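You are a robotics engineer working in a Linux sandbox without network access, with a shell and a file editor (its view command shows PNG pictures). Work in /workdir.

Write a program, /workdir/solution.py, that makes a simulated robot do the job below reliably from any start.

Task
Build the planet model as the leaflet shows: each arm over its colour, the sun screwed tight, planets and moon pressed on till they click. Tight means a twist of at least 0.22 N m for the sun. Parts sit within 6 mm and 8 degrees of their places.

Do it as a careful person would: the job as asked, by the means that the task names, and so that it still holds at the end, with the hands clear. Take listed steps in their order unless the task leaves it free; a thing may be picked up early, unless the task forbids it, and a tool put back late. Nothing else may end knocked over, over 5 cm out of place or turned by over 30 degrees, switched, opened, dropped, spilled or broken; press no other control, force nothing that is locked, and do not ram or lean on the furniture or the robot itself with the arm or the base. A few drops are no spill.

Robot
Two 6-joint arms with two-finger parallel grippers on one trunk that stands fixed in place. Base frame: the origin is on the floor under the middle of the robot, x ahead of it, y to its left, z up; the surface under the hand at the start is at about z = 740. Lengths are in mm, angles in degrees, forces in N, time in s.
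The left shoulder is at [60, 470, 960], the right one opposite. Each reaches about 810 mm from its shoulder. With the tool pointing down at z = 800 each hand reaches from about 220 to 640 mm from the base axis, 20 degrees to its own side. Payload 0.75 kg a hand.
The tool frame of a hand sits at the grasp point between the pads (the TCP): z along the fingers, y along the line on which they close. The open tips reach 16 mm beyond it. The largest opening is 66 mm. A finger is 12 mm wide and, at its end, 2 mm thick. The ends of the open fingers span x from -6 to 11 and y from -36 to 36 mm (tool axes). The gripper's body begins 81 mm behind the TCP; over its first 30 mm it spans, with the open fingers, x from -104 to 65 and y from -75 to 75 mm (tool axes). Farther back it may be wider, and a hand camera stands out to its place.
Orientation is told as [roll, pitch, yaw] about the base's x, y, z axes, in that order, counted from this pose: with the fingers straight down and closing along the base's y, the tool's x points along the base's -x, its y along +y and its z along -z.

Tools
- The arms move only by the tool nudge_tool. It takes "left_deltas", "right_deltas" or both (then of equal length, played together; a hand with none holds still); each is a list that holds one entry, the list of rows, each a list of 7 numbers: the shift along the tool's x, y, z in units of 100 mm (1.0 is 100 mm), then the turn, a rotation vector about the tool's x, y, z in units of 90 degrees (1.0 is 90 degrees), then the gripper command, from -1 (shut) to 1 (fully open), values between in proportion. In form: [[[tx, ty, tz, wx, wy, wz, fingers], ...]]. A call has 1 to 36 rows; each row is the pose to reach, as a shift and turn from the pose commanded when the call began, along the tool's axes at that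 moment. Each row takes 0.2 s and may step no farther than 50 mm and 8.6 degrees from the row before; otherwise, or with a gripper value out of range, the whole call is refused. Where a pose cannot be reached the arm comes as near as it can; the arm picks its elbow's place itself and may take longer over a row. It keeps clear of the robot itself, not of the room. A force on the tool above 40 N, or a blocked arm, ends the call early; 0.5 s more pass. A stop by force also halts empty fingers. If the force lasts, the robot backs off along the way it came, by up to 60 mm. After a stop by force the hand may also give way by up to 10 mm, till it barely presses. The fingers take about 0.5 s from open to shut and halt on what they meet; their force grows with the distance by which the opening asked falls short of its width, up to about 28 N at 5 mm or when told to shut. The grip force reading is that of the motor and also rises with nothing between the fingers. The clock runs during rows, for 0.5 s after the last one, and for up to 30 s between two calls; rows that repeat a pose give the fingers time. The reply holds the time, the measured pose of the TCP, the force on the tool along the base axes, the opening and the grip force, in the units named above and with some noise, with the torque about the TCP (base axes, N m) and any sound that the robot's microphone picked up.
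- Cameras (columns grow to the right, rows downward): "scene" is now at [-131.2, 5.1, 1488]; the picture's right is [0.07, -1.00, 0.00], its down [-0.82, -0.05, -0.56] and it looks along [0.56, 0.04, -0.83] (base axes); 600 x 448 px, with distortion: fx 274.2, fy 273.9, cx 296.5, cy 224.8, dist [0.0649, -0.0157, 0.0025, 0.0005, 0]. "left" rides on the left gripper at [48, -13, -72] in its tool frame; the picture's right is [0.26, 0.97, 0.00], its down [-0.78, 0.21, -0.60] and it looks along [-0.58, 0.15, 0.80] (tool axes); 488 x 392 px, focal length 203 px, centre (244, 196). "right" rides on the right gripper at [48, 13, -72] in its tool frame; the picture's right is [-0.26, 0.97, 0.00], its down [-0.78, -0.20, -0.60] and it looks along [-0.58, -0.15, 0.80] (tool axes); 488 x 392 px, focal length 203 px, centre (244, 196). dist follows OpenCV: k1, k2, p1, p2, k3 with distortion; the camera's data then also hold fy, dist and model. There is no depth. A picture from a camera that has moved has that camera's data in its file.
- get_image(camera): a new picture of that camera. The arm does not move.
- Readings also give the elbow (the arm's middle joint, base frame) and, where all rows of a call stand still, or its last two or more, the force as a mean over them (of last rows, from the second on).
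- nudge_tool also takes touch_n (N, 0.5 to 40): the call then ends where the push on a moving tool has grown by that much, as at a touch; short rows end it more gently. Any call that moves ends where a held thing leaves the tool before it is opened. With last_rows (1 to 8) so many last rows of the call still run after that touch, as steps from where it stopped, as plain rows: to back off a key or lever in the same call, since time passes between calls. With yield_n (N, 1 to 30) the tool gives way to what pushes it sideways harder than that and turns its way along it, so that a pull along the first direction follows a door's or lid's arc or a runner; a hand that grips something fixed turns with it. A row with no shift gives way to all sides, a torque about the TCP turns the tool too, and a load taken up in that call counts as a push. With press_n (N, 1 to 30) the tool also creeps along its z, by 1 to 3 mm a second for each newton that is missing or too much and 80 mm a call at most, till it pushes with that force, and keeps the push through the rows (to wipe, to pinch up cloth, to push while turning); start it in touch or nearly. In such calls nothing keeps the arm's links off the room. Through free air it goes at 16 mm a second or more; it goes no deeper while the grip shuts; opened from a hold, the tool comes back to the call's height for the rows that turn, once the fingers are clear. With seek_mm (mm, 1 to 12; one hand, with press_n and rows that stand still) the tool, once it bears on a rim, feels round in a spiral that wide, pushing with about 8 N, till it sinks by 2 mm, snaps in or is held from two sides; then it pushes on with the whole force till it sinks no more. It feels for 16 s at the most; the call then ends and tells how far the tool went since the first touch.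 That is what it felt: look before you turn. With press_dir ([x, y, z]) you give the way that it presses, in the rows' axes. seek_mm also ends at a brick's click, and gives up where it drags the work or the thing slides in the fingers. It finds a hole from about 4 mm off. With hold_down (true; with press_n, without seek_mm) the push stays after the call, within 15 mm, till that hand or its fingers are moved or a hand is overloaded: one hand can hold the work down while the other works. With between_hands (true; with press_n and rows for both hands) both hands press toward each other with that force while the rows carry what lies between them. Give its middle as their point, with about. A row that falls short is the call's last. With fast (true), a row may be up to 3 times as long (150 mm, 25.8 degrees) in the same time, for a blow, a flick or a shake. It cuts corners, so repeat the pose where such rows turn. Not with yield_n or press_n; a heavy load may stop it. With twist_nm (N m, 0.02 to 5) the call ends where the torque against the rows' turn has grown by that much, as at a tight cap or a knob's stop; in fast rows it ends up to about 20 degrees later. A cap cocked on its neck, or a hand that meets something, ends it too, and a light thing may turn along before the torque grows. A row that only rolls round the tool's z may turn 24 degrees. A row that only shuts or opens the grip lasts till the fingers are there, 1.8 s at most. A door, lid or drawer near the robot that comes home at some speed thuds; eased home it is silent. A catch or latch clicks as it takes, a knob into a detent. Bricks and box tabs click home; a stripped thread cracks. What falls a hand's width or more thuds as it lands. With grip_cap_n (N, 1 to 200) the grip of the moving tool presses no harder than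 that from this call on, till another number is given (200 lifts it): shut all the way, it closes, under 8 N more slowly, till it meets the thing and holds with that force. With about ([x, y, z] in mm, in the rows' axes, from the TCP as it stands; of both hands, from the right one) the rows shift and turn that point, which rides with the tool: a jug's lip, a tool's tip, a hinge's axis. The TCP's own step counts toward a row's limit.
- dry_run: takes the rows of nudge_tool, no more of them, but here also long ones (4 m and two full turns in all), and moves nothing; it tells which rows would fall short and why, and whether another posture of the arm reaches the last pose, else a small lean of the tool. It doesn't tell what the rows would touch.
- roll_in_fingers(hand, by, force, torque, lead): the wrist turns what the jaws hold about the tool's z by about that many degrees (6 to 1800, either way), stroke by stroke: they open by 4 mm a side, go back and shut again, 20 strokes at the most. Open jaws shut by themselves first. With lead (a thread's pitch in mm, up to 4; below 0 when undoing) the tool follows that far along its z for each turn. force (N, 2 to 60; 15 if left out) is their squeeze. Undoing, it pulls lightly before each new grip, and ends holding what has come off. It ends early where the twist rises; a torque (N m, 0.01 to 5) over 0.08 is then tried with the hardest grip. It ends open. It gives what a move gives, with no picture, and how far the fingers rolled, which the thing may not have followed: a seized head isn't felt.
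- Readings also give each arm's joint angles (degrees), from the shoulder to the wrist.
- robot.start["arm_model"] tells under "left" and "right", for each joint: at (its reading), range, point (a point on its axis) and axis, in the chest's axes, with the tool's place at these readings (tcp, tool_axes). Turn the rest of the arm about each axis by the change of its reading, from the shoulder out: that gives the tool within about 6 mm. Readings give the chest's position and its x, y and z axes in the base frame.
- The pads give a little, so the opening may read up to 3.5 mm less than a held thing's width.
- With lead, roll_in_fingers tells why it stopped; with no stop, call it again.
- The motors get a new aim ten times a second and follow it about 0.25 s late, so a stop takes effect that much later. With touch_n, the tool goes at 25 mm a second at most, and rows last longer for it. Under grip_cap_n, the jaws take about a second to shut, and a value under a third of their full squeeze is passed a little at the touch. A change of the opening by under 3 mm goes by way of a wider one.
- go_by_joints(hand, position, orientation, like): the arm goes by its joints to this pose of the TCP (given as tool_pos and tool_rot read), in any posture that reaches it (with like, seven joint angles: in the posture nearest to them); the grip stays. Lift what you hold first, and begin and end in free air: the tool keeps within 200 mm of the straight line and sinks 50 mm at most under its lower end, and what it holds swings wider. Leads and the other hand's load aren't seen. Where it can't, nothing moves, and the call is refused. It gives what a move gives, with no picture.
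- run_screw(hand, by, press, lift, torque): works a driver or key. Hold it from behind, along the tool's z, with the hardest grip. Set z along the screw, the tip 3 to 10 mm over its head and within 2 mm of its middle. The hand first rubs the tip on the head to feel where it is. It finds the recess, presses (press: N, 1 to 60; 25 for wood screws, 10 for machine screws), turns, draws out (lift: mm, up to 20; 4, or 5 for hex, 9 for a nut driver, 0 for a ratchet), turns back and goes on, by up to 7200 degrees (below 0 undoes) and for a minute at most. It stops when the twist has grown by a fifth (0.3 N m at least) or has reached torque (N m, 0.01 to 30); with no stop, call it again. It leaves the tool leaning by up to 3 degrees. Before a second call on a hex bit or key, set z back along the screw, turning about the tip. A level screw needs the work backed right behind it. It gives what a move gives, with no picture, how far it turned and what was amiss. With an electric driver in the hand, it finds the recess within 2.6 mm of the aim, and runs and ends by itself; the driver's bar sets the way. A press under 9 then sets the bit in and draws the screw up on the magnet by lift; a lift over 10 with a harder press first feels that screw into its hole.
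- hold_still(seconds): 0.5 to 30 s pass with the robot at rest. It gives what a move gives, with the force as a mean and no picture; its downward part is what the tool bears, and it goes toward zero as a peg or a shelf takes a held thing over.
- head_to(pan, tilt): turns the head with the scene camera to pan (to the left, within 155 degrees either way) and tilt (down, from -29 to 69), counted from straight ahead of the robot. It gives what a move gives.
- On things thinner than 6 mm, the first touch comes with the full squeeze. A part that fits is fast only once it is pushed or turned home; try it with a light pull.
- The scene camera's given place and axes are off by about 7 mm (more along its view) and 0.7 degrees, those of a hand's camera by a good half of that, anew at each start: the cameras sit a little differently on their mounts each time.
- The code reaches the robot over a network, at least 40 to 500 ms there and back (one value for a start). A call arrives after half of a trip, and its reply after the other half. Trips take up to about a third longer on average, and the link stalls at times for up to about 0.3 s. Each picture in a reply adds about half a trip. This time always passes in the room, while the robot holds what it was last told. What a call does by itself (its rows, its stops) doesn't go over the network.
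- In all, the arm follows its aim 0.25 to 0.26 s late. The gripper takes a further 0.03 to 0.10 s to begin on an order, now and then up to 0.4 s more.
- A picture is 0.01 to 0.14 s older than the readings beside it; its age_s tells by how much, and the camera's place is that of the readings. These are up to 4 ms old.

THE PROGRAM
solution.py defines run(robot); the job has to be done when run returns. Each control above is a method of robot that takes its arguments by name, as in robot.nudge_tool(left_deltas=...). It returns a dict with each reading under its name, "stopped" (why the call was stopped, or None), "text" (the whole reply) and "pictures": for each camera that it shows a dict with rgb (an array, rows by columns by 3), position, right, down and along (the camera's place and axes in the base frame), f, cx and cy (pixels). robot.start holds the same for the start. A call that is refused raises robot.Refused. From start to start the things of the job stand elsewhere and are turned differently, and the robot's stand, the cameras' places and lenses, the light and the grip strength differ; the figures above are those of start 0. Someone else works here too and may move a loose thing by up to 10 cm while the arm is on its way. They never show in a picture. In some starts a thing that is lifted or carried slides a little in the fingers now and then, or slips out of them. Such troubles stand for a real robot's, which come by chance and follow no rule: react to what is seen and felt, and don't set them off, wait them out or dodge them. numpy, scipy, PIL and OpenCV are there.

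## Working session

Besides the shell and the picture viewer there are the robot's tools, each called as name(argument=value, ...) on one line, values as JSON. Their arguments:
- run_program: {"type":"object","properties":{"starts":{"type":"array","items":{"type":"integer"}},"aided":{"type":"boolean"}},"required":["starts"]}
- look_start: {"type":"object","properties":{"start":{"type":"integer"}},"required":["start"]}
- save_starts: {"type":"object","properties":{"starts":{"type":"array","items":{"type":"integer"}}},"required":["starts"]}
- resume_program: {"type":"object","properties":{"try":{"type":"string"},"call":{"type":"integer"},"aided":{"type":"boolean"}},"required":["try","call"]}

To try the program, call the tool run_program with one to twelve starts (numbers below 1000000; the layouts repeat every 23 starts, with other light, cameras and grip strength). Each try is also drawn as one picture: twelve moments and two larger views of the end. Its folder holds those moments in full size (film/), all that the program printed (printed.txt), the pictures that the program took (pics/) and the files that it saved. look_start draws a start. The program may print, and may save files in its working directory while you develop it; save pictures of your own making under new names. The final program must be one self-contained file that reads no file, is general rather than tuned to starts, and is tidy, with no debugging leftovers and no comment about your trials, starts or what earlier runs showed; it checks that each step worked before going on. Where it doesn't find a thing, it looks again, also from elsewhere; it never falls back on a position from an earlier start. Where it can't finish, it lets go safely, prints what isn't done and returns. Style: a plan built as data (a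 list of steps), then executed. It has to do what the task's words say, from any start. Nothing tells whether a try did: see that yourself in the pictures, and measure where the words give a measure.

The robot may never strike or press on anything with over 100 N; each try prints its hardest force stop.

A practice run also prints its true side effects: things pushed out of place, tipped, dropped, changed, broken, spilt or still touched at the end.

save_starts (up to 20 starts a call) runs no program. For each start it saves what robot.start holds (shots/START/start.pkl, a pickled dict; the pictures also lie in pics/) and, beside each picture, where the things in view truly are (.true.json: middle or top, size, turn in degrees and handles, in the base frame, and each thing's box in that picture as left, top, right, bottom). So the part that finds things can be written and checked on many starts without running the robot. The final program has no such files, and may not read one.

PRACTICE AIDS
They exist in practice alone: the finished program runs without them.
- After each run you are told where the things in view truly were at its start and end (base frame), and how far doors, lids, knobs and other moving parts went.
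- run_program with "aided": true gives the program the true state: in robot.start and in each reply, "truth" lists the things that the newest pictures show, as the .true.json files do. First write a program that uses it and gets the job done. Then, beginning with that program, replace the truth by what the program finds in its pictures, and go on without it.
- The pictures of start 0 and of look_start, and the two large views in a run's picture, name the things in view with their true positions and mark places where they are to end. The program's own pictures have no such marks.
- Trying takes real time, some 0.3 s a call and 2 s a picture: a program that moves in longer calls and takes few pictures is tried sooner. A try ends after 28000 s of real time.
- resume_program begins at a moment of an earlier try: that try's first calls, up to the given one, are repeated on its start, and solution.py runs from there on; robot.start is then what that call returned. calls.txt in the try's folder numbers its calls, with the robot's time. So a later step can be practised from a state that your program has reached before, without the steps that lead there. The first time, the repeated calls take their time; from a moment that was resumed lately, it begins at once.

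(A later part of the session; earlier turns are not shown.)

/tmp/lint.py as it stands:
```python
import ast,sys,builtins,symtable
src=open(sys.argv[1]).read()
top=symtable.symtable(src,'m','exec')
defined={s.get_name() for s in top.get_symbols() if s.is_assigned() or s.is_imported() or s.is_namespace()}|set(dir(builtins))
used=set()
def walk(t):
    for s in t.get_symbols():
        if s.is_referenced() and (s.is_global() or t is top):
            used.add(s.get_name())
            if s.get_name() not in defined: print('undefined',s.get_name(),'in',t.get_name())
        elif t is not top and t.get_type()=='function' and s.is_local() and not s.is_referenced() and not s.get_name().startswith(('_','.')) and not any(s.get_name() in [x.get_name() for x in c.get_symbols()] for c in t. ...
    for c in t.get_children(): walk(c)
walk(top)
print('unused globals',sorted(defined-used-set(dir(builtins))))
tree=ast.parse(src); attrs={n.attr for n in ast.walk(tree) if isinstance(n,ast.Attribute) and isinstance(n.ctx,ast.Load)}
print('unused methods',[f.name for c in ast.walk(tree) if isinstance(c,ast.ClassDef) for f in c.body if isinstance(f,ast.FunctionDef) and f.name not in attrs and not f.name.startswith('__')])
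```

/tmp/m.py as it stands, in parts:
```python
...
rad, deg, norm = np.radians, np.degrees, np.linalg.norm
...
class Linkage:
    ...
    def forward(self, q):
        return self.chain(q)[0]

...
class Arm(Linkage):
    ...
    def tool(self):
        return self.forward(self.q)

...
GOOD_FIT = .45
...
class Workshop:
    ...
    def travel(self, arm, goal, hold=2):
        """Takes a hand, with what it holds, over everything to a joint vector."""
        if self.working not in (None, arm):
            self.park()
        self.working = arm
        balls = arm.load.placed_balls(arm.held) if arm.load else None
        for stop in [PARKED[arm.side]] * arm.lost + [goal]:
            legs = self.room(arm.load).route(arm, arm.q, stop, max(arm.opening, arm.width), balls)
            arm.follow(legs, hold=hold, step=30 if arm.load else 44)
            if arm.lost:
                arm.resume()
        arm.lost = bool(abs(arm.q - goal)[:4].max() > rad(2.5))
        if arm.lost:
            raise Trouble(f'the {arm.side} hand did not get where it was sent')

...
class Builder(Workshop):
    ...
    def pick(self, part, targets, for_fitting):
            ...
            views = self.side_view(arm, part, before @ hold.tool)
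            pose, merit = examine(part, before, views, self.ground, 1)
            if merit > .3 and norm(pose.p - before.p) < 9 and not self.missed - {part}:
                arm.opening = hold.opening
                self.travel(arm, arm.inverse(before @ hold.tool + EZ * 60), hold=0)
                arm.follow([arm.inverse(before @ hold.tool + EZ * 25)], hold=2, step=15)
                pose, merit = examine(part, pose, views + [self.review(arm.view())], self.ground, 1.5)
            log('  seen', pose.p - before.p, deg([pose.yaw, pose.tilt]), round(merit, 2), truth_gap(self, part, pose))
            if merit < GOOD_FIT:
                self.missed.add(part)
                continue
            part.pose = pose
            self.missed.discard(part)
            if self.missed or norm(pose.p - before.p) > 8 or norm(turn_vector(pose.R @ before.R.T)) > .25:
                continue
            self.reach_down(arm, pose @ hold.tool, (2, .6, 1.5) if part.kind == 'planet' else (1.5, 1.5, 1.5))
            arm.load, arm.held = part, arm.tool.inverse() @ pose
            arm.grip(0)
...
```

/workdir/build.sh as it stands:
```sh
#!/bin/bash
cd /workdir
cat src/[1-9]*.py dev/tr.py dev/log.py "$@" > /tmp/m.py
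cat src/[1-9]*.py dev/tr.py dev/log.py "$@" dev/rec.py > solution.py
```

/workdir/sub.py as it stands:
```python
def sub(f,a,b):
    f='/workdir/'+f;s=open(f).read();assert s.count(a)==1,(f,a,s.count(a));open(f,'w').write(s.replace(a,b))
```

```bash
cd /workdir && cat src/55_sight.py src/60_holds.py; cat dev/log.py dev/tr.py dev/rec.py dev/t_r.py
```

```text
# ------------------------------------------------------------ seeing a part
# A paint is a few clusters of (redness, warmth, brightness): their middles, then their spreads.

PAINTS = {
    'wood': [(.121, .45, 4.8, .024, .05, .22), (.149, .52, 4.4, .023, .06, .35)],
    'yellow': [(-.048, .80, 4.9, .035, .12, .23), (-.114, 1.16, 4.4, .042, .15, .40)],
    'orange': [(.273, .60, 4.7, .034, .10, .23), (.270, .77, 4.5, .033, .08, .30),
               (.317, .94, 4.0, .052, .15, .31)],
    'red': [(.827, .53, 3.9, .132, .12, .34), (.729, .27, 4.5, .150, .06, .24)],
    'blue': [(-.065, -.03, 4.5, .177, .19, .46), (-.198, -.32, 4.4, .080, .06, .31)],
    'green': [(-.387, .44, 4.7, .070, .06, .25), (-.333, .57, 4.2, .160, .09, .31)],
    'grey': [(.096, .26, 4.2, .026, .07, .30), (.058, .12, 4.7, .018, .04, .26)],
    'white': [(.060, .19, 5.1, .017, .04, .24), (.079, .32, 4.5, .026, .06, .25)],
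    'cream': [(.041, .35, 5.1, .015, .04, .25)],
    'brass': [(.020, .85, 4.5, .053, .11, .40), (.012, 1.46, 3.6, .055, .20, .23)],
    'gold': [(-.126, 1.46, 4.5, .098, .37, .42), (-.405, 2.32, 4.2, .100, .24, .25)],
    'night': [(.063, -.18, 4.2, .028, .08, .21)],
}
TRAITS = np.array([[1, 0, 1 / 3], [-1.35, 1, 1 / 3], [.35, -1, 1 / 3]], 'f4')
CLUSTERS = np.vstack(list(PAINTS.values()))
CLUSTER_PAINT = np.array([name for name, clusters in PAINTS.items() for _ in clusters])
LOOK_ALIKE = ({'grey', 'white', 'cream'}, {'yellow', 'brass', 'gold'})


def likeness(rgb, paint):
    """From -1 for what is surely not this paint to 1 for what surely is."""
    traits = np.log(rgb + 6) @ TRAITS
    middles, weights = CLUSTERS[:, :3], 1 / (2.6 * CLUSTERS[:, 3:] ** 2)
    density = (np.concatenate([traits, -traits * traits], -1) @ np.c_[2 * weights * middles, weights].T.astype('f4')
               - ((weights * middles ** 2).sum(1) + np.log(CLUSTERS[:, 3:]).sum(1)).astype('f4'))
    kin = next((group for group in LOOK_ALIKE if paint in group), {paint})
    handicap = np.array([99 if name in kin else 2 * (name != 'wood') for name in CLUSTER_PAINT], 'f4')
    other = np.maximum((density - handicap).max(-1), -1)
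    return np.tanh((density[..., CLUSTER_PAINT == paint].max(-1) - other) / 3)


def silhouettes(view, solids, pose):
    """For each solid in front of the camera: the corners of its outline, in space and in the picture."""
    eye, shapes = pose.inverse()(view.pose.p), []
    for solid in solids:
        if np.isscalar(solid):
            near = min(solid / norm(eye), .9)
            solid = rim(solid * np.sqrt(1 - near ** 2), solid * near, 40) @ aligning(EZ, unit(eye)).T
        local = view.pose.inverse()(pose(solid))
        if local[:, 2].min() > 12:
            uv = local[:, :2] / local[:, 2:] * view.focal + view.centre
            order = cv2.convexHull(uv.astype('f4'), returnPoints=False)[:, 0]
            shapes.append((solid[order], uv[order], local[order, 2]))
    return shapes


def outline(view, part, pose):
    """Visible points of a part's outline: their places on it, outward normals, and which rim its bore."""
    shapes = silhouettes(view, part.solids, pose)
    bored = part.hole is not None and pose.inverse()(view.pose.p)[2] > part.hole[0, 2] + 20
    bores = silhouettes(view, [part.hole], pose) if bored else []
    rows = [np.zeros((0, 6))]
    for k, (corners, uv, depth) in enumerate(shapes + bores):
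        sides = np.roll(uv, -1, 0) - uv
        lengths = norm(sides, axis=1)
        ends = np.cumsum(lengths)
        at = np.linspace(0, ends[-1], int(np.clip(ends[-1] / 2.5, 8, 70)), endpoint=False)
        i = np.minimum(np.searchsorted(ends, at, 'right'), len(uv) - 1)
        j, share = (i + 1) % len(uv), 1 - (ends[i] - at) / np.maximum(lengths[i], 1e-6)
        spots = uv[i] + sides[i] * share[:, None]
        share = share * depth[i] / (share * depth[i] + (1 - share) * depth[j])
        points = corners[i] + (corners[j] - corners[i]) * share[:, None]
        keep, bore = view.shows(pose(points)), k >= len(shapes)
        for other in shapes[:k] + shapes[k + 1:] if not bore else []:
            normals = unit(np.roll(other[1], -1, 0) - other[1])[:, ::-1] * [1, -1]
            keep &= ((spots[:, None] - other[1]) * normals).sum(2).max(1) > 1.5
        normals = unit(sides[i])[:, ::-1] * ([-1, 1] if bore else [1, -1])
        rows.append(np.c_[points, normals, np.full(len(at), bore)][keep])
    rows = np.vstack(rows)
    return rows[:, :3], rows[:, 3:5], rows[:, 5] > 0


def own_colours(view, part, pose):
    """A likeness learnt from what the picture shows on the part and round about it."""
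    mask = np.zeros(view.free.shape, 'u1')
    for solids, value in ((part.solids, 1), ([part.hole] * (part.kind == 'ring'), 0)):
        for _, uv, _ in silhouettes(view, solids, pose):
            cv2.fillConvexPoly(mask, (uv * 8).astype('i4'), value, shift=3)
    inside, outside = (cv2.distanceTransform(area, cv2.DIST_L2, 3) for area in (mask, 1 - mask))
    samples = [np.log(view.raw[area & (view.free > 0)] * view.gain + 8)
               for area in ((inside > 2.5) & (inside < 12), (outside > 4) & (outside < 14))]
    if min(map(len, samples)) < 20:
        return None
    trees = [KDTree(colours[::1 + len(colours) // 400] @ TRAITS * [3, 2, 1]) for colours in samples]

    def judge(rgb):
        own, other = (tree.query(np.log(rgb + 8) @ TRAITS * [3, 2, 1], 12)[0].mean(-1) for tree in trees)
        return np.tanh(np.log((other + .03) / (own + .03)))
    return judge


def trace_part(view, part, pose, reach, judge):
    """Looks for the part's edge within reach (mm) of its outline: points, normals, offsets, success."""
    points, normals, bore = outline(view, part, pose)
    if not len(points):
        return points, normals, np.zeros(0), bore
    width = np.clip(round(reach * view.focal[0] / norm(pose.p - view.pose.p)), 2, 14)
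    steps, row = np.arange(-width - 3, width + 3.01, .5), np.arange(len(points))[:, None]
    lines = view.project(pose(points))[:, None] + normals[:, None] * steps[:, None]
    strip = sum(view.colours(lines + normals[:, None, ::-1] * [k, -k]) for k in (-.8, 0, .8)) / 3
    level = judge(strip) if judge else likeness(strip, part.paint)
    level = np.where(bore[:, None], 3 * np.log(strip.sum(2) + 20), level)
    level[sample(view.free, lines, cv2.INTER_NEAREST) == 0] = np.nan
    step = sum(level[:, 6 - k:-6 - k] - level[:, 6 + k:len(steps) - 6 + k] for k in (2, 4, 6)) / 3
    step = np.nan_to_num(step) * (1 - .3 * (steps[6:-6] / width) ** 2)
    window = step.argmax(1)[:, None] + np.arange(3, 10)
    sharp = (norm(strip[row, window + 1] - strip[row, window - 1], axis=2) + 1e-3) ** 4
    return points, normals, (sharp * steps[window]).sum(1) / sharp.sum(1), step.max(1) > .6


OUTLINE_BIAS = .4       # pixels by which a whole outline may seem wider or narrower than it is


def refit(part, pose, views, spread, reaches=(7, 4, 2, 1.2), judge=None):
    """Fits a part's pose to its outline; spread tells how far it may shift (mm) and turn (degrees).

    Returns the pose and the share of its visible outline that agrees with the pictures.
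    """
    scale, start = np.r_[spread[:3], rad(spread[3:])], pose
    x, agreement = np.zeros(6), 0

    def placed(x):
        return Pose(start.p + (x * scale)[:3], turn((x * scale)[3:]) @ start.R)

    for reach in reaches:
        slopes, gaps, count = [], [], 12
        for view in views:
            points, normals, offsets, good = trace_part(view, part, pose, reach, judge)
            here = view.project(pose(points[good]))
            slopes.append(np.transpose([((view.project(placed(x + d / 100)(points[good])) - here)
                                         * normals[good]).sum(1) * 100 for d in np.eye(6)]))
            gaps.append(offsets[good])
            count += len(points)
        if sum(map(len, gaps)) < 8:
            return start, 0
        gaps, change = np.concatenate(gaps), np.zeros(7)
        slopes = np.c_[np.vstack(slopes), np.full(len(gaps), OUTLINE_BIAS)]
        for size in np.geomspace(2 * reach, .5 + reach / 6, 6):
            weighted = slopes.T / (1 + ((gaps - slopes @ change) / size) ** 2) ** 2 * 40 / (40 + len(gaps))
            change = np.linalg.solve(weighted @ slopes + np.eye(7), weighted @ gaps - np.r_[x, 0])
        x = x + change[:6]
        pose, agreement = placed(x), (abs(gaps - slopes @ change) < 1.1).sum() / count
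    return pose, agreement


def fit_held(part, held, view):
    """Fits a part in the fingers, in the tool's frame: where it was, or where it has slid to."""
    fits = []
    for start in (held, refit(part, held, [view], [5, .3, 5, 1, 10, 1], (8, 6, 4, 2))[0]):
        for _ in range(2):
            pose, merit = refit(part, start, [view], [1.5, .3, 1, .6, 1.5, .6], (3, 2, 1.2),
                                own_colours(view, part, start))
            start = pose
        fits.append((pose, merit))
    return fits[int(fits[1][1] > fits[0][1] + .08)]


def pin_edges(view, top):
    """Points on the outline of a pin's rod, stud and flange, and the outline's direction there."""
    across = unit(np.cross(top - view.pose.p, EZ))
    rows = [(side * radius, 0, z, 0, 0, 1) for side in (-1, 1)
            for radius, heights in ((2.9, np.arange(-45, -13, 1.5)), (2, np.arange(-5, -1, .7))) for z in heights]
    rows += [(x, y, -STUD - 1.2 * (y < 0), -y, x, 0) for x, y, _ in rim(4.6, 0, 30) if y < 0 or abs(x) > 2.3]
    rows = np.reshape(rows, (-1, 2, 3)) @ [across, np.cross(EZ, across), EZ]
    return top + rows[:, 0], rows[:, 1]


def find_pin(views, top, reach):
    """Where the top of a bright metal pin is, and how well its edges stand out from what is near."""
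    def strength(shifts):
        total = 0
        for view in views:
            points, along = pin_edges(view, top)
            across = .6 * unit(view.project(points + along / 10) - view.project(points))[:, ::-1] * [1, -1]
            uv = view.project(points + shifts[:, None])
            step = norm(np.log(view.colours(uv + across) + 20) - np.log(view.colours(uv - across) + 20), axis=2)
            total += np.tanh(step / .25) @ view.shows(points) / len(points)
        return total / len(views)

    coarse = table_grid(-reach, reach + .1, -reach, reach + .1, .5, 0).reshape(-1, 3)
    about = strength(coarse)
    fine = coarse[about.argmax()] + np.mgrid[-1:1.1:.2, -1:1.1:.2, -1:1.1:.25].reshape(3, -1).T
    close = strength(fine) - .02 * fine[:, 2] ** 2
    return top + fine[close.argmax()], close.max() - np.median(about)


WORK_AREA = (220, 880, -660, 660)


def best_views(views, part, pose, count=4):
    """The views that show the most of a part, from nearest."""
    points = pose(np.vstack([part.balls[part.balls[:, 2] < 8, :3], rim(part.radius, 0, 8)]))
    merits = np.array([view.shows(points).mean() ** 2 / norm(pose.p - view.pose.p) for view in views])
    return [views[i] for i in np.argsort(-merits)[:count] if merits[i] > .45 * merits.max() > 0]


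def overhead(views, grid, measure):
    """The mean of measure(view, pixels) over a level grid, the nearer views counting more."""
    total, weights = np.zeros(grid.shape[:2], 'f4'), np.full(grid.shape[:2], .03, 'f4')
    for view in views:
        coarse = grid[::8, ::8]
        rows, columns = np.nonzero(view.shows(coarse) & (norm(coarse - view.pose.p, axis=2) < 460))
        if len(rows):
            patch = np.s_[8 * rows.min():8 * rows.max() + 8, 8 * columns.min():8 * columns.max() + 8]
            distance = norm(grid[patch] - view.pose.p, axis=2)
            weight = view.shows(grid[patch]) * (view.pose.p[2] - grid[0, 0, 2]) * 200 ** 2 / distance ** 3
            total[patch] += weight * measure(view, view.project(grid[patch]))
            weights[patch] += weight
    return total / weights


def best_matches(evidence, grid, stencils, count):
    """The best places and yaws for some stencils, given as (yaw, picture) and centred on the origin."""
    scores = np.array([cv2.filter2D(evidence, -1, stencil, borderType=cv2.BORDER_CONSTANT)
                       for _, stencil in stencils])
    score, found = scores.max(0), []
    for _ in range(count):
        at = np.unravel_index(score.argmax(), score.shape)
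        found.append(Pose(grid[at], rot_z(stencils[scores[(..., *at)].argmax()][0])))
        score[norm(grid - grid[at], axis=2) < 14] = -9
    return found


def footprint(part, yaw):
    """A stencil of 2 mm cells: plus on the part as seen from above, minus on a band about it."""
    shapes = [rim(part.radius, 0)] if part.foot else [solid @ rot_z(yaw).T for solid in part.solids]
    half = int(max(norm(shape[:, :2], axis=1).max() for shape in shapes) / 2) + 12
    inside = np.zeros((2 * half + 1,) * 2, 'u1')
    for shape in shapes:
        cv2.fillConvexPoly(inside, cv2.convexHull(np.round(shape[:, :2] / 2 + half).astype('i4')), 1)
    away = 2 * cv2.distanceTransform(1 - inside, cv2.DIST_L2, 5)
    band = (away > 2 + part.radius / 4) & (away < 7 + part.radius / 2)
    if part.kind == 'ring':
        cv2.circle(inside, (half, half), 8, 0, -1)
    return (inside / inside.sum() - band / band.sum()).astype('f4')


def guesses(part, views, area, taken):
    """Likely poses of a part in an area of the table, away from the balls that are taken."""
    height = {'arm': 7, 'collar': 11, 'ring': 17}.get(part.kind, part.foot)
    grid = table_grid(*area, 2, TABLE + height)
    evidence = overhead(views, grid, lambda view, uv: likeness(view.colours(uv), part.paint) + 1)
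    for x, y, _, radius in taken:
        at = np.round((np.array([x, y]) - grid[0, 0, :2]) / 2).astype(int)
        cv2.circle(evidence, at.tolist(), int(radius / 2 + 2), 0, -1)
    yaws = rad(np.arange(0, 360, 4)) if part.kind == 'arm' else [0]
    found = best_matches(evidence, grid, [(yaw, footprint(part, yaw)) for yaw in yaws], 4)
    return [pose - EZ * {'arm': 4, 'collar': 8, 'ring': 2}.get(part.kind, 0) for pose in found]


def painted(view, part, pose):
    """How much of a ball's paint shows where its socket and ledge would stick out, in pixels."""
    mask = np.zeros(view.free.shape, 'u1')
    for solids, value in ((part.solids[1:], 1), (part.solids[:1], 0)):
        for _, uv, _ in silhouettes(view, solids, pose):
            cv2.fillConvexPoly(mask, (uv * 8).astype('i4'), value, shift=3)
    return likeness(view.raw[(mask & view.free) > 0] * view.gain, part.paint).sum()


def lying_pose(part, centre, views):
    """The pose on its side in which a ball shows the most socket, and how much more than upright."""
    poses = [Pose(centre, rot_z(yaw) @ rot_y(tilt)) for yaw in rad(np.arange(0, 360, 10))
             for tilt in rad((58, 72, 86))]
    scores = [sum(painted(view, part, pose) for view in views) for pose in [Pose(centre)] + poses]
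    return poses[np.argmax(scores[1:])], max(scores[1:]) - scores[0]


def examine(part, guess, views, ground, rise=5.):
    """Fits a part that rests on the ground, about rise off a guess; returns its pose and how well it fits."""
    def judged(pose, merit):
        floors = ground(pose.p + rim(part.radius / 2, 0, 8))
        above = pose.p[2] - (part.radius if part.foot and pose.tilt > 0 else part.foot)
        amiss = max(floors.min() - above, above - floors.max(), 0) - 2
        return pose, merit - np.clip(.03 * amiss, 0, .3)

    views, shift = best_views(views, part, guess), [10, 10, rise]
    if not views:
        return guess, 0
    turning = [0, 0, 8 * (part.kind == 'arm')]
    fits = [judged(*refit(part, guess, views, shift + turning, (9, 6, 4, 2, 1.2)))]
    if part.foot and fits[0][1] > .1:
        lying, gain = lying_pose(part, fits[0][0].p, views)
        lying, merit = judged(*refit(part, lying, views, shift + [15] * 3, (5, 3, 2, 1.2)))
        fits += [(lying, merit + .03 * np.tanh(gain / 20 - 1))] * int(lying.tilt > rad(40))
    return max(fits, key=lambda fit: fit[1])


def find_boards(views):
    """The poses of the two parts boards, by their rims and their paler wood."""
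    def ridges(view, uv):
        light = np.log(view.colours(uv).sum(2) + 20)
        return np.minimum(abs(cv2.GaussianBlur(light, (0, 0), .7) - cv2.GaussianBlur(light, (0, 0), 2.5)), .06)

    grid, poses = table_grid(*WORK_AREA, 2, TABLE + BOARD), []
    evidence, cells = overhead(views, grid, ridges), table_grid(-160, 161, -160, 161, 2, 0)
    for (size, _), side in zip(BOARDS, (1, -1)):
        stencils = []
        for yaw in rad(np.arange(-10, 10.1)):
            out = (abs(cells @ rot_z(yaw))[..., :2] - size).max(2)
            edge, beside = abs(out + 2) < 5, (abs(out + 2) > 8) & (abs(out + 2) < 16)
            stencils.append((yaw, (edge / edge.sum() - beside / beside.sum()).astype('f4')))
        poses += best_matches(evidence * (side * grid[..., 1] > 0), grid, stencils, 1)
    return [pose - EZ * BOARD for pose in poses]


def board_ground(poses):
    ground = Floor()
    for pose, ((x, y), _) in zip(poses, BOARDS):
        ground.lay(pose(box((-x, x), (-y, y), (BOARD,))))
    ground.lay(poses[1](rim(16, RING_STAND)))
    return ground


# ------------------------------------------------------ ways to hold a part

TIP = 16.3
SPINS = [Pose(R=rot_z(a)) for a in rad(np.arange(0, 360, 15))]


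@dataclass
class Hold:
    """The tool's pose in a part's frame, the width that it grips and its opening on the way in."""
    tool: Pose
    width: float
    opening: float
    cost: float = 0

    def spun(self, spin):
        return replace(self, tool=spin @ self.tool)


def hold_at(point, azimuth, lean, overlap, width, play, cost, middle=PAD_MIDDLE):
    R = leaning(azimuth, lean)
    return Hold(Pose(point - R @ [middle, 0, TIP - overlap], R), width, min(width + play, FULL_OPENING), cost)


def holds(part, for_fitting, tight):
    """Groups of holds; those of a group differ only by a spin that leaves the part's shape as it is.

    Tight holds are shallower and open less, for parts in narrow places.
    """
    groups, play = [], 9 if tight else 14
    for lean in rad(np.arange(0, 76, 3.75 if tight else 7.5)):
        cost, overlap = (lean / .7) ** 2, max((5 - 5 * np.sin(lean)) / np.cos(lean), 1.5)
        if part.kind == 'arm':
            azimuths = (30, 150, -30, -150) + (90, -90) * (tight and not for_fitting)
            groups += [[hold_at(EZ * (8 + 3 * tight), azimuth, lean, overlap, HUB_FLATS, play, cost)]
                       for azimuth in rad(azimuths)]
            continue
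        if part.kind == 'collar':
            hold = hold_at(EZ * (9 + 3 * tight), 0, lean, overlap + 1, 22, play, cost)
        elif part.kind == 'ring':
            hold = hold_at(EZ * 2, 0, lean, 5, 58, play, cost)
        elif part.kind == 'sun':
            if for_fitting and lean > 0:
                continue
            hold = hold_at(np.zeros(3), 0, lean, 9, 50, play + 2, cost, 0 if for_fitting else PAD_MIDDLE)
        else:
            overlap = min(8, part.radius - 2) * (.5 if tight else .75 if part.pose.tilt > .3 else 1)
            width = 2 * max(part.radius, *(solid[:, 0].max() for solid in part.solids[1:]))
            hold = hold_at(np.zeros(3), 0, lean, overlap, width, play, ((lean - .5) / .5) ** 2)
        groups.append([hold.spun(spin) for spin in SPINS])
        if tight and not for_fitting and part.pose.tilt > .3:
            level = [other.spun(Pose(R=part.pose.R.T)) for other in groups[-1]]
            groups += [[other] for other in level if abs(other.tool.R[2, 1]) < .75]
    return groups


def effort(arm, room, tool, opening, rises=(0, 12, 30, 60)):
    """How awkward it is to come down to a tool pose; infinite where the arm cannot."""
    qs = [arm.reach(tool)]
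    if qs[0] is None:
        return np.inf
    floor, things = room.hand_gaps(tool, opening)
    for rise in rises[1:]:
        if min(floor, things - 1) < .5 or arm.reach(tool + EZ * rise) is None:
            return np.inf
        things = min(things, room.hand_gaps(tool + EZ * rise, opening)[1])
    low = min(floor, (tool(BODY_POINTS)[:, 2] - room.floor(tool(BODY_POINTS))).min() / 4)
    q = qs[0]
    return (np.inf if min(low, things - 1) < .5 else
            6 / things + .7 / low + (q[3] / 1.1) ** 2 + (.4 / q[4]) ** 4 + (q[5] / 2.4) ** 4
            + max(arm.stretch(tool) - WRIST_REACH, 0) / 2)


def cheapest(options):
    return min(options, key=lambda option: option[0], default=(np.inf,))


def plan_transfer(arms, room, part, targets, for_fitting, tight):
    """The best (cost, arm, hold, target) to take a part from where it is to one of some (cost, pose)."""
    plans = []
    for arm in arms:
        for group in holds(part, for_fitting, tight):
            cost, hold = cheapest((effort(arm, room, part.pose @ hold.tool, hold.opening), hold) for hold in group)
            if cost < np.inf:
                spins = SPINS if len(group) > 1 else SPINS[:1]
                more, target = cheapest((price + effort(arm, room, pose @ spin @ hold.tool, hold.width + 8),
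                                         pose @ spin) for price, pose in targets(arm) for spin in spins)
                plans.append((cost + more + hold.cost, arm, hold, target))
    return cheapest(plans)


import pickle, time
np.set_printoptions(precision=1, suppress=True, linewidth=250)
TRUTH = {}; T0 = [time.time()]; LOGF = [None]
def log(*a): print(f'{time.time() - T0[0]:4.0f}', *[np.round(x, 2) if isinstance(x, float) else x for x in a], file=LOGF[0], flush=True)
def heard(arm):
    import re
    t = ' '.join(l for l in arm.heard.split('\n') if re.search('sound|click|thud|crack|heard|left the|microphone', l)); arm.heard = ''; return t[:200]
def keep(*a): pass
def truth_gap(shop, part, pose=None):
    pose = pose or part.pose; t = TRUTH.get(part.name); d = TRUTH.get('star dial')
    if not t or not d: return ''
    tp = true_pose(part, t); td = Pose([*d['centre'][:2], 760.5], rot_z(rad(d['yaw'])))
    e = (pose.p - shop.dial.p) - (tp.p - td.p)
    return f'[err {e} tilt {t["tilt"]}]'
def truth_now(shop, arm, part):
    if not TRUTH: return ''
    TRUTH.pop(part.name, 0); arm.robot.get_image(camera=arm.side); t = TRUTH.get(part.name); d = TRUTH.get('star dial')
    if not t or not d: return f'[dial {d and d["centre"]} {d and d["yaw"]}]'
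    td = Pose([*d['centre'][:2], 760.5], rot_z(rad(d['yaw']))); r = td.inverse() @ true_pose(part, t)
    return f'[true {r.p} yaw {deg(r.yaw):.0f} tilt {t["tilt"]} dial {d["centre"]} {d["yaw"]} {d["tilt"]}]'
def truth_held(shop, arm, held):
    t = TRUTH.get(arm.load.name)
    return truth_gap(shop, arm.load, arm.tool @ held) + f' mine {deg((arm.tool @ held).tilt):.0f}' if t else ''
def truth_pin(shop, carrier, x, top):
    t = TRUTH.get(carrier.name); d = TRUTH.get('star dial')
    return f'[yaw {deg(wrap(rad(t["yaw"]) - bearing(top - shop.dial.p))):.1f}]' if t and d else ''
def flat(o, seen):
    if isinstance(o, (Pose, Part, Floor, View, Linkage)):
        if id(o) not in seen:
            seen[id(o)] = 0
            d = {k: flat(v, seen) for k, v in vars(o).items() if k not in ('robot', 'reply', 'free', 'grid')}
            return ('OBJ', type(o).__name__, id(o), d)
        return ('REF', id(o))
    if isinstance(o, set): return ('SET', [flat(x, seen) for x in o])
    if isinstance(o, (list, tuple)): return type(o)(flat(x, seen) for x in o)
    if isinstance(o, dict): return {k: flat(v, seen) for k, v in o.items()}
    return o
def unflat(o, seen):
    if isinstance(o, tuple) and len(o) and isinstance(o[0], str) and o[0] == 'SET': return {unflat(x, seen) for x in o[1]}
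    if isinstance(o, tuple) and len(o) and isinstance(o[0], str) and o[0] == 'REF': return seen[o[1]]
    if isinstance(o, tuple) and len(o) and isinstance(o[0], str) and o[0] == 'OBJ':
        c = globals()[o[1]]; x = seen[o[2]] = Floor() if c is Floor else c.__new__(c)
        vars(x).update({k: unflat(v, seen) for k, v in o[3].items()}); return x
    if isinstance(o, (list, tuple)): return type(o)(unflat(x, seen) for x in o)
    if isinstance(o, dict): return {k: unflat(v, seen) for k, v in o.items()}
    return o
def checkpoint(b, name):
    if LOGF[0]:
        log('CHECKPOINT', name, 'call', b.robot.n)
        pickle.dump(flat({k: [] if k in ('views', 'sightings') else v for k, v in vars(b).items() if k != 'robot'}, {}), open(f'ck_{b.robot.n}.pkl', 'wb'))
def restore(robot, path):
    b = Builder.__new__(Builder); vars(b).update(unflat(pickle.load(open(path, 'rb')), {})); b.robot = robot
    for arm in b.arms: arm.robot = robot; arm.reply = robot.start if robot else None
    for k, v in dict(missed=set()).items(): vars(b).setdefault(k, v)
    for arm in b.arms: vars(arm).setdefault('load', None)
    fresh = make_parts()
    for n, p in b.parts.items(): vars(p).update({k: v for k, v in vars(fresh[n]).items() if k not in ('pose', 'fitted')})
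    return b

def true_pose(part, t):
    c = np.array(t['centre'], float); yaw = rad(t['yaw']); lo, hi = t['foot_top_z']
    if part.kind == 'arm':
        d = rot_z(yaw)[:, 0]; return Pose([*(c - (t['size'][0] / 2 - 11) * d)[:2], lo], rot_z(yaw))
    if part.kind in ('collar', 'ring'): return Pose([*c[:2], lo], rot_z(yaw))
    return Pose(c + EZ * (part.foot - t['size'][2] / 2) * np.cos(rad(t['tilt'])), rot_z(yaw))


def _pack(r):
    r = dict(r)
    if r.get('pictures'):
        r['pictures'] = {k: dict(v, rgb=cv2.imencode('.png', np.asarray(v['rgb']))[1].tobytes()) for k, v in r['pictures'].items()}
    return r
class Recorder:
    def __init__(s, robot):
        s.robot = robot; s.start = robot.start; s.Refused = robot.Refused; s.f = open('rec.pkl', 'wb'); s.n = 0; s.last = robot.start
        pickle.dump(('start', {}, _pack(robot.start)), s.f); s.t = {}
    def __getattr__(s, name):
        def call(**kw):
            t = time.time()
            try: r = getattr(s.robot, name)(**kw)
            except s.Refused as e:
                pickle.dump((name, kw, str(e)), s.f); raise
            TRUTH.update({t['name']: t for t in r.get('truth') or []}); s.n += 1; s.last = r; s.t[name] = s.t.get(name, 0) + time.time() - t
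            pickle.dump((name, kw, _pack(r)), s.f); s.f.flush()
            return r
        return call
_run = run
def run(robot):
    r = Recorder(robot); t = T0[0] = time.time(); LOGF[0] = open('log.txt', 'w')
    try: _run(r)
    except Exception as e:
        import traceback; traceback.print_exc(file=LOGF[0]); print('EXC', repr(e))
    finally: log('real', round(time.time() - t), {k: round(v) for k, v in r.t.items()}, 'calls', r.n)

_plan = run
def run(robot):
    b = restore(robot, '/workdir/runs/023_start25/ck_70.pkl')
    for a in b.arms: a.lost = True
    robot.head_to(pan=0, tilt=55)
    _plan(robot, b, 11)
```

```bash
cd /workdir && cat dev/rp.py 2>/dev/null || cat rp.py; ls; cat t24.py | head -40
```

```text
# replays a run through the current code, collecting what keep() is given
from ds import *
import io,contextlib
def replay_run(run,stop=None,quiet=True):
    kept=[];m.keep=lambda *a:kept.append(a)
    R=Replay(run,stop)
    class W:
        start=R.start;Refused=R.Refused
        def __getattr__(s,n):
            def call(**kw):
                r=getattr(R,n)(**kw);m.TRUTH.update({t['name']:t for t in r.get('truth') or []});return r
            return call
    with contextlib.redirect_stdout(io.StringIO()) if quiet else contextlib.nullcontext():
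        try: m.run(W())
        except (End,Trouble) as e: print('ended',repr(e),R.n)
    return kept
def drawn(v,part,poses,scale=1):
    im=v.raw[...,::-1].copy();im=cv2.resize(im,None,fx=scale,fy=scale,interpolation=cv2.INTER_CUBIC)
    for pose,c in zip(poses,((255,255,0),(255,0,255))):
        o=outline(v,part,pose)
        for u in v.project(pose(o[0])) if len(o[0]) else []: cv2.circle(im,tuple((((u+.5)*scale-.5)*8).astype(int).tolist()),7,c,-1,cv2.LINE_AA,3)
    return im
def from_ck(run,ck):
    "builder restored at a checkpoint, and the later calls' views"
    b=restore(None,glob.glob(f'/workdir/runs/{run}*/ck_{ck}.pkl')[0]);L=load(run);V={};arms={a.side:a for a in b.arms};T={}
    for i,(n,kw,r) in enumerate(L):
        if isinstance(r,str): continue
        T={**T,**things(r)}
        if n!='get_image':
            for a in b.arms: a.reply=r
        elif kw['camera']!='scene' and i>ck:
            a=arms[kw['camera']];pic=r['pictures'][a.side];V[i]=View(pic,a,a.nominal.inverse(read_camera(pic)@a.given_mount.inverse()));V[i].T=T
    return b,V,L
an1.py
an10.py
an11.py
an12.py
an2.py
an3.py
an4.py
an5.py
an6.py
an7.py
an8.py
an9.py
build.sh
cal3.pkl
crop.py
dev
ds.py
fitgmm.py
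lay.py
ls_truth.py
mont.py
pics
plot_layouts.py
rp.py
runs
shots
solution.py
src
start0
sub.py
t1.py
t10.py
t11.py
t12.py
t13.py
t14.py
t15.py
t16.py
t17.py
t18.py
t19.py
t2.py
t20.py
t21.py
t22.py
t23.py
t24.py
t25.py
t26.py
t3.py
t4.py
t5.py
t6.py
t7.py
t8.py
t9.py
tl.py
v
from rp import *
ims=[]
for run,ck,name,h in (('024_start25',13,'green planet',('green',0)),('024_start25',75,'grey planet',('grey',0)),('026_start25',19,'green planet',('green',0)),('026_start25',74,'blue planet',('blue',0)),('026_start25',129,'yellow planet',('yellow',0))):
    b=restore(None,f'runs/{run}/ck_{ck}.pkl');L=load(run);a=b.arms[1];part=b.parts[name]
    gi=max(i for i in range(ck) if L[i][0]=='nudge_tool' and L[i][1]['right_deltas'][0][-1][6]>-1)
    a.reply=L[gi][2];held=a.tool.inverse()@part.pose;held.p[1]=0
    for i in(ck-2,ck):
        a.reply=L[i-1][2];pic=L[i][2]['pictures']['right'];v=View(pic,a,a.nominal.inverse(read_camera(pic)@a.given_mount.inverse()));r=v.riding(v.tool)
        t0=time.time();seen,mer=fit_held(part,held,r)
        t=things(L[i][2]).get(name);print(name,held.p,seen.p-held.p,'socket',seen([0,0,-part.foot])-held([0,0,-part.foot]),round(mer,2),'tilt',deg((v.tool@seen).tilt).round(1),deg((v.tool@held).tilt).round(1),t and t['tilt'],round(time.time()-t0,2))
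        for d in ([4,0,3],[-3,0,-4]):
            s2,m2=fit_held(part,Pose(held.p+d,rot_y(.1)@held.R),r);print('      off',s2([0,0,-part.foot])-seen([0,0,-part.foot]),round(m2,2))
        im=drawn(r,part,[held,seen],4);u,w=(r.project(held([0,0,-5]))*4).astype(int);ims.append(im[w-220:w+160,u-160:u+160])
    c=b.parts[h[0]+' arm'];x,z=c.pins[0];top=c.pose([x,0,z-.4]);p,s=find_pin([v],top,7);print('   pin',(p-top)@c.pose.R,round(s,2))
sheet(ims,5,'v/a.png')
b,V,L=from_ck('023_start25',4);S={}
for line in open('runs/023_start25/log.txt'):
    w=line.split()
    if w[1]=='stud': S.setdefault((w[3],int(w[4])),{}).setdefault(w[2],[]).append(V[int(w[5])])
for (c,x),d in S.items():
    part=b.parts[c+' arm'];h=dict(part.pins)[x];top=part.pose([x,0,h-.4])
    for side,vs in d.items():
        print(c,x,side[0],*[f'{(p-top)@part.pose.R} {s:.2f}' for vv in(vs,vs[:1],vs[1:]) for p,s in[find_pin(vv,top,7)]],'| nothing',round(find_pin(vs,top+[14,14,0],7)[1],2))
```

```bash
cd /workdir && python3 - <<'E'
from sub import sub
sub('src/70_shop.py','''        arm.lost = bool(abs(arm.q - goal)[:4].max() > rad(2.5))
''','''        astray = abs(arm.q - goal)[:4].max()
        arm.lost = bool(astray > rad(12) or astray > rad(2.5) and norm(arm.tool.p - arm.forward(goal).p) > 18)
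''')
sub('src/80_build.py','''            if merit < GOOD_FIT:
''','''            if merit < (.28 if norm(pose.p - before.p) < 3 else GOOD_FIT):
''')
E
./build.sh && python3 dev/lint.py /tmp/m.py | grep -v "unused local"
```

```text
unused globals ['EX', '_', 'field', 'heard', 'restore', 'run', 'truth_now']
unused methods []
```

run_program(starts=[49,51,56,64], aided=true)

```text
start 49: the program ran to its end; ended at 1264 s after 643 calls; force stops 0; side effects: none; picture: runs/029_start49/film.png
truly, at the start (base frame, mm): star dial middle [450.0, 23.0, 802.0], turned 69.0 degrees; yellow arm middle [513.0, 370.0, 799.0], turned 0.0 degrees; orange arm middle [323.0, 332.0, 785.0], turned -56.0 degrees; red arm middle [486.0, 330.0, 791.0], turned 0.0 degrees; blue arm middle [531.0, 198.0, 786.0], turned -174.0 degrees; green arm middle [376.0, 517.0, 772.0], turned 83.0 degrees; grey arm middle [694.0, 310.0, 768.0], turned 52.0 degrees; planet ring middle [520.0, -250.0, 757.0], turned -90.0 degrees; brass collar middle [678.0, 193.0, 747.0], turned 102.0 degrees; yellow planet middle [340.0, -218.0, 761.0], turned -80.0 degrees; orange planet middle [642.0, 5.0, 758.0], turned -61.0 degrees; red planet middle [612.0, -186.0, 758.0], turned -111.0 degrees; blue planet middle [607.0, -234.0, 760.0], turned 74.0 degrees; white moon middle [581.0, -292.0, 756.0], turned -137.0 degrees; green planet middle [458.0, -232.0, 760.0], turned -93.0 degrees; grey planet middle [575.0, -392.0, 747.0], turned -34.0 degrees
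truly, at the end (base frame, mm): star dial middle [330.0, -4.0, 802.0], turned 68.0 degrees; yellow arm middle [282.0, 56.0, 821.0], turned 129.0 degrees; orange arm middle [370.0, -53.0, 825.0], turned -51.0 degrees; red arm middle [281.0, -12.0, 837.0], turned -171.0 degrees; blue arm middle [384.0, 4.0, 842.0], turned 8.0 degrees; green arm middle [343.0, 24.0, 848.0], turned 68.0 degrees; grey arm middle [323.0, -25.0, 856.0], turned -111.0 degrees; planet ring middle [520.0, -250.0, 757.0], turned -90.0 degrees; brass collar middle [331.0, -4.0, 847.0], turned 50.0 degrees; yellow planet middle [340.0, -218.0, 761.0], turned -80.0 degrees; orange planet middle [642.0, 5.0, 758.0], turned -61.0 degrees; red planet middle [612.0, -186.0, 758.0], turned -111.0 degrees; blue planet middle [607.0, -234.0, 760.0], turned 74.0 degrees; green planet middle [458.0, -232.0, 760.0], turned -93.0 degrees; grey planet middle [575.0, -392.0, 747.0], turned -34.0 degrees; sun middle [469.0, -519.0, 773.0], turned 168.0 degrees
While trying to screw the sun tight: the sun does not go on.
While trying to screw the sun tight: the sun does not go on.
While trying to screw the sun tight: the sun does not go on.
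While trying to screw the sun tight: the sun does not go on.
Not done: screw the sun tight; press on the green planet; press on the grey planet; press on the moon; press on the blue planet; press on the yellow planet; press on the orange planet; press on the red planet; lay the ring on the yellow planet.

start 51: the program ran to its end; ended at 1847 s after 993 calls; force stops 0; side effects: none; picture: runs/029_start51/film.png
truly, at the start (base frame, mm): star dial middle [526.0, 17.0, 802.0], turned -87.0 degrees; yellow arm middle [513.0, 370.0, 799.0], turned 0.0 degrees; orange arm middle [498.0, 250.0, 791.0], turned 0.0 degrees; red arm middle [393.0, 452.0, 785.0], turned -178.0 degrees; blue arm middle [488.0, 210.0, 786.0], turned 0.0 degrees; green arm middle [275.0, 289.0, 772.0], turned 90.0 degrees; grey arm middle [346.0, 297.0, 768.0], turned 66.0 degrees; planet ring middle [528.0, -244.0, 757.0], turned -88.0 degrees; brass collar middle [473.0, 307.0, 753.0], turned -167.0 degrees; yellow planet middle [633.0, -306.0, 767.0], turned 156.0 degrees; orange planet middle [478.0, -439.0, 764.0], turned -129.0 degrees; red planet middle [381.0, -4.0, 752.0], turned -94.0 degrees; blue planet middle [504.0, -331.0, 760.0], turned -94.0 degrees; white moon middle [641.0, -190.0, 756.0], turned -150.0 degrees; green planet middle [394.0, -80.0, 754.0], turned -1.0 degrees; grey planet middle [392.0, -300.0, 747.0], turned 65.0 degrees
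truly, at the end (base frame, mm): star dial middle [341.0, -14.0, 802.0], turned -86.0 degrees; yellow arm middle [411.0, -47.0, 821.0], turned -26.0 degrees; orange arm middle [285.0, 14.0, 825.0], turned 154.0 degrees; red arm middle [383.0, 15.0, 837.0], turned 34.0 degrees; blue arm middle [297.0, -43.0, 844.0], turned -147.0 degrees; green arm middle [343.0, -44.0, 848.0], turned -87.0 degrees; grey arm middle [341.0, 9.0, 855.0], turned 92.0 degrees; planet ring middle [528.0, -244.0, 757.0], turned -88.0 degrees; brass collar middle [342.0, -14.0, 847.0], turned 146.0 degrees; yellow planet middle [633.0, -306.0, 767.0], turned 156.0 degrees; orange planet middle [478.0, -439.0, 764.0], turned -129.0 degrees; red planet middle [372.0, 129.0, 752.0], turned -112.0 degrees; blue planet middle [504.0, -331.0, 760.0], turned -94.0 degrees; white moon middle [641.0, -190.0, 756.0], turned -150.0 degrees; green planet middle [345.0, -80.0, 888.0], turned -86.0 degrees; grey planet middle [339.0, 36.0, 889.0], turned 178.0 degrees
While trying to screw the sun tight: the sun does not go on.
While trying to screw the sun tight: the sun does not go on.
While trying to screw the sun tight: the sun does not go on.
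While trying to press on the grey planet: the grey planet does not snap on.
While trying to press on the grey planet: the grey planet is not to be found.
While trying to press on the grey planet: the grey planet is not to be found.
While trying to press on the grey planet: the grey planet is not to be found.
Not done: press on the grey planet; press on the moon; press on the blue planet; press on the yellow planet; press on the orange planet; press on the red planet; lay the ring on the yellow planet.

start 56: the program ran to its end; ended at 1526 s after 839 calls; force stops 0; side effects: none; picture: runs/029_start56/film.png
truly, at the start (base frame, mm): star dial middle [536.0, -50.0, 802.0], turned -83.0 degrees; yellow arm middle [513.0, 270.0, 799.0], turned 0.0 degrees; orange arm middle [362.0, -44.0, 785.0], turned -83.0 degrees; red arm middle [486.0, 230.0, 791.0], turned 0.0 degrees; blue arm middle [695.0, 297.0, 780.0], turned 57.0 degrees; green arm middle [447.0, 172.0, 778.0], turned -156.0 degrees; grey arm middle [379.0, 367.0, 768.0], turned 113.0 degrees; planet ring middle [520.0, -350.0, 757.0], turned -90.0 degrees; brass collar middle [614.0, 324.0, 753.0], turned -162.0 degrees; yellow planet middle [479.0, -552.0, 761.0], turned -113.0 degrees; orange planet middle [278.0, -465.0, 759.0], turned 102.0 degrees; red planet middle [445.0, -384.0, 758.0], turned -172.0 degrees; blue planet middle [675.0, -223.0, 754.0], turned -112.0 degrees; white moon middle [509.0, -203.0, 746.0], turned -163.0 degrees; green planet middle [287.0, -384.0, 754.0], turned 58.0 degrees; grey planet middle [568.0, -191.0, 751.0], turned 115.0 degrees
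truly, at the end (base frame, mm): star dial middle [319.0, -22.0, 802.0], turned -81.0 degrees; yellow arm middle [392.0, -49.0, 821.0], turned -21.0 degrees; orange arm middle [260.0, 0.0, 825.0], turned 159.0 degrees; red arm middle [358.0, 10.0, 837.0], turned 40.0 degrees; blue arm middle [278.0, -56.0, 844.0], turned -141.0 degrees; green arm middle [324.0, -52.0, 848.0], turned -81.0 degrees; grey arm middle [316.0, 0.0, 855.0], turned 98.0 degrees; planet ring middle [520.0, -350.0, 757.0], turned -90.0 degrees; brass collar middle [320.0, -22.0, 847.0], turned 161.0 degrees; yellow planet middle [560.0, -73.0, 759.0], turned 144.0 degrees; orange planet middle [278.0, -465.0, 759.0], turned 102.0 degrees; red planet middle [445.0, -384.0, 758.0], turned -172.0 degrees; blue planet middle [254.0, -75.0, 888.0], turned -9.0 degrees; white moon middle [233.0, -92.0, 888.0], turned 77.0 degrees; green planet middle [330.0, -87.0, 888.0], turned -172.0 degrees; grey planet middle [313.0, 28.0, 889.0], turned -161.0 degrees
While trying to press on the blue planet: the blue planet does not snap on.
While trying to press on the yellow planet: the yellow planet does not snap on.
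While trying to press on the yellow planet: the yellow planet does not snap on.
While trying to press on the yellow planet: the yellow planet is out of reach.
While trying to press on the yellow planet: the yellow planet is out of reach.
Not done: press on the yellow planet; press on the orange planet; press on the red planet; lay the ring on the yellow planet.

start 64: the program ran to its end; ended at 1743 s after 928 calls; force stops 0; side effects: none; picture: runs/029_start64/film.png
truly, at the start (base frame, mm): star dial middle [628.0, 72.0, 802.0], turned -83.0 degrees; yellow arm middle [563.0, 420.0, 799.0], turned 0.0 degrees; orange arm middle [548.0, 300.0, 791.0], turned 0.0 degrees; red arm middle [536.0, 380.0, 791.0], turned 0.0 degrees; blue arm middle [416.0, 201.0, 780.0], turned -88.0 degrees; green arm middle [347.0, 392.0, 772.0], turned -93.0 degrees; grey arm middle [508.0, 340.0, 774.0], turned 0.0 degrees; planet ring middle [570.0, -200.0, 757.0], turned -90.0 degrees; brass collar middle [581.0, 341.0, 753.0], turned 16.0 degrees; yellow planet middle [565.0, -352.0, 755.0], turned -162.0 degrees; orange planet middle [396.0, -60.0, 764.0], turned -94.0 degrees; red planet middle [451.0, -48.0, 752.0], turned 93.0 degrees; blue planet middle [371.0, -177.0, 749.0], turned 51.0 degrees; white moon middle [593.0, -127.0, 756.0], turned 128.0 degrees; green planet middle [442.0, -363.0, 754.0], turned -111.0 degrees; sun middle [479.0, -289.0, 779.0], turned 58.0 degrees
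truly, at the end (base frame, mm): star dial middle [330.0, -3.0, 802.0], turned -83.0 degrees; yellow arm middle [401.0, -33.0, 821.0], turned -23.0 degrees; orange arm middle [272.0, 21.0, 825.0], turned 157.0 degrees; red arm middle [370.0, 28.0, 837.0], turned 37.0 degrees; blue arm middle [288.0, -35.0, 844.0], turned -143.0 degrees; green arm middle [334.0, -33.0, 848.0], turned -83.0 degrees; grey arm middle [327.0, 19.0, 855.0], turned 97.0 degrees; planet ring middle [567.0, -204.0, 757.0], turned -88.0 degrees; brass collar middle [330.0, -3.0, 847.0], turned -60.0 degrees; yellow planet middle [565.0, -352.0, 755.0], turned -162.0 degrees; orange planet middle [319.0, 159.0, 764.0], turned -54.0 degrees; red planet middle [495.0, 184.0, 752.0], turned 74.0 degrees; blue planet middle [371.0, -177.0, 749.0], turned 51.0 degrees; white moon middle [588.0, -130.0, 756.0], turned 130.0 degrees; green planet middle [338.0, -68.0, 888.0], turned -13.0 degrees; grey planet middle [452.0, 89.0, 747.0], turned -91.0 degrees
While trying to screw the sun tight: the sun does not go on.
While trying to screw the sun tight: the sun does not go on.
While trying to screw the sun tight: the sun does not go on.
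While trying to press on the grey planet: the grey planet does not snap on.
While trying to press on the grey planet: the grey planet is out of reach.
While trying to press on the grey planet: the grey planet is out of reach.
While trying to press on the grey planet: the grey planet is out of reach.
Not done: press on the grey planet; press on the moon; press on the blue planet; press on the yellow planet; press on the orange planet; press on the red planet; lay the ring on the yellow planet.
```

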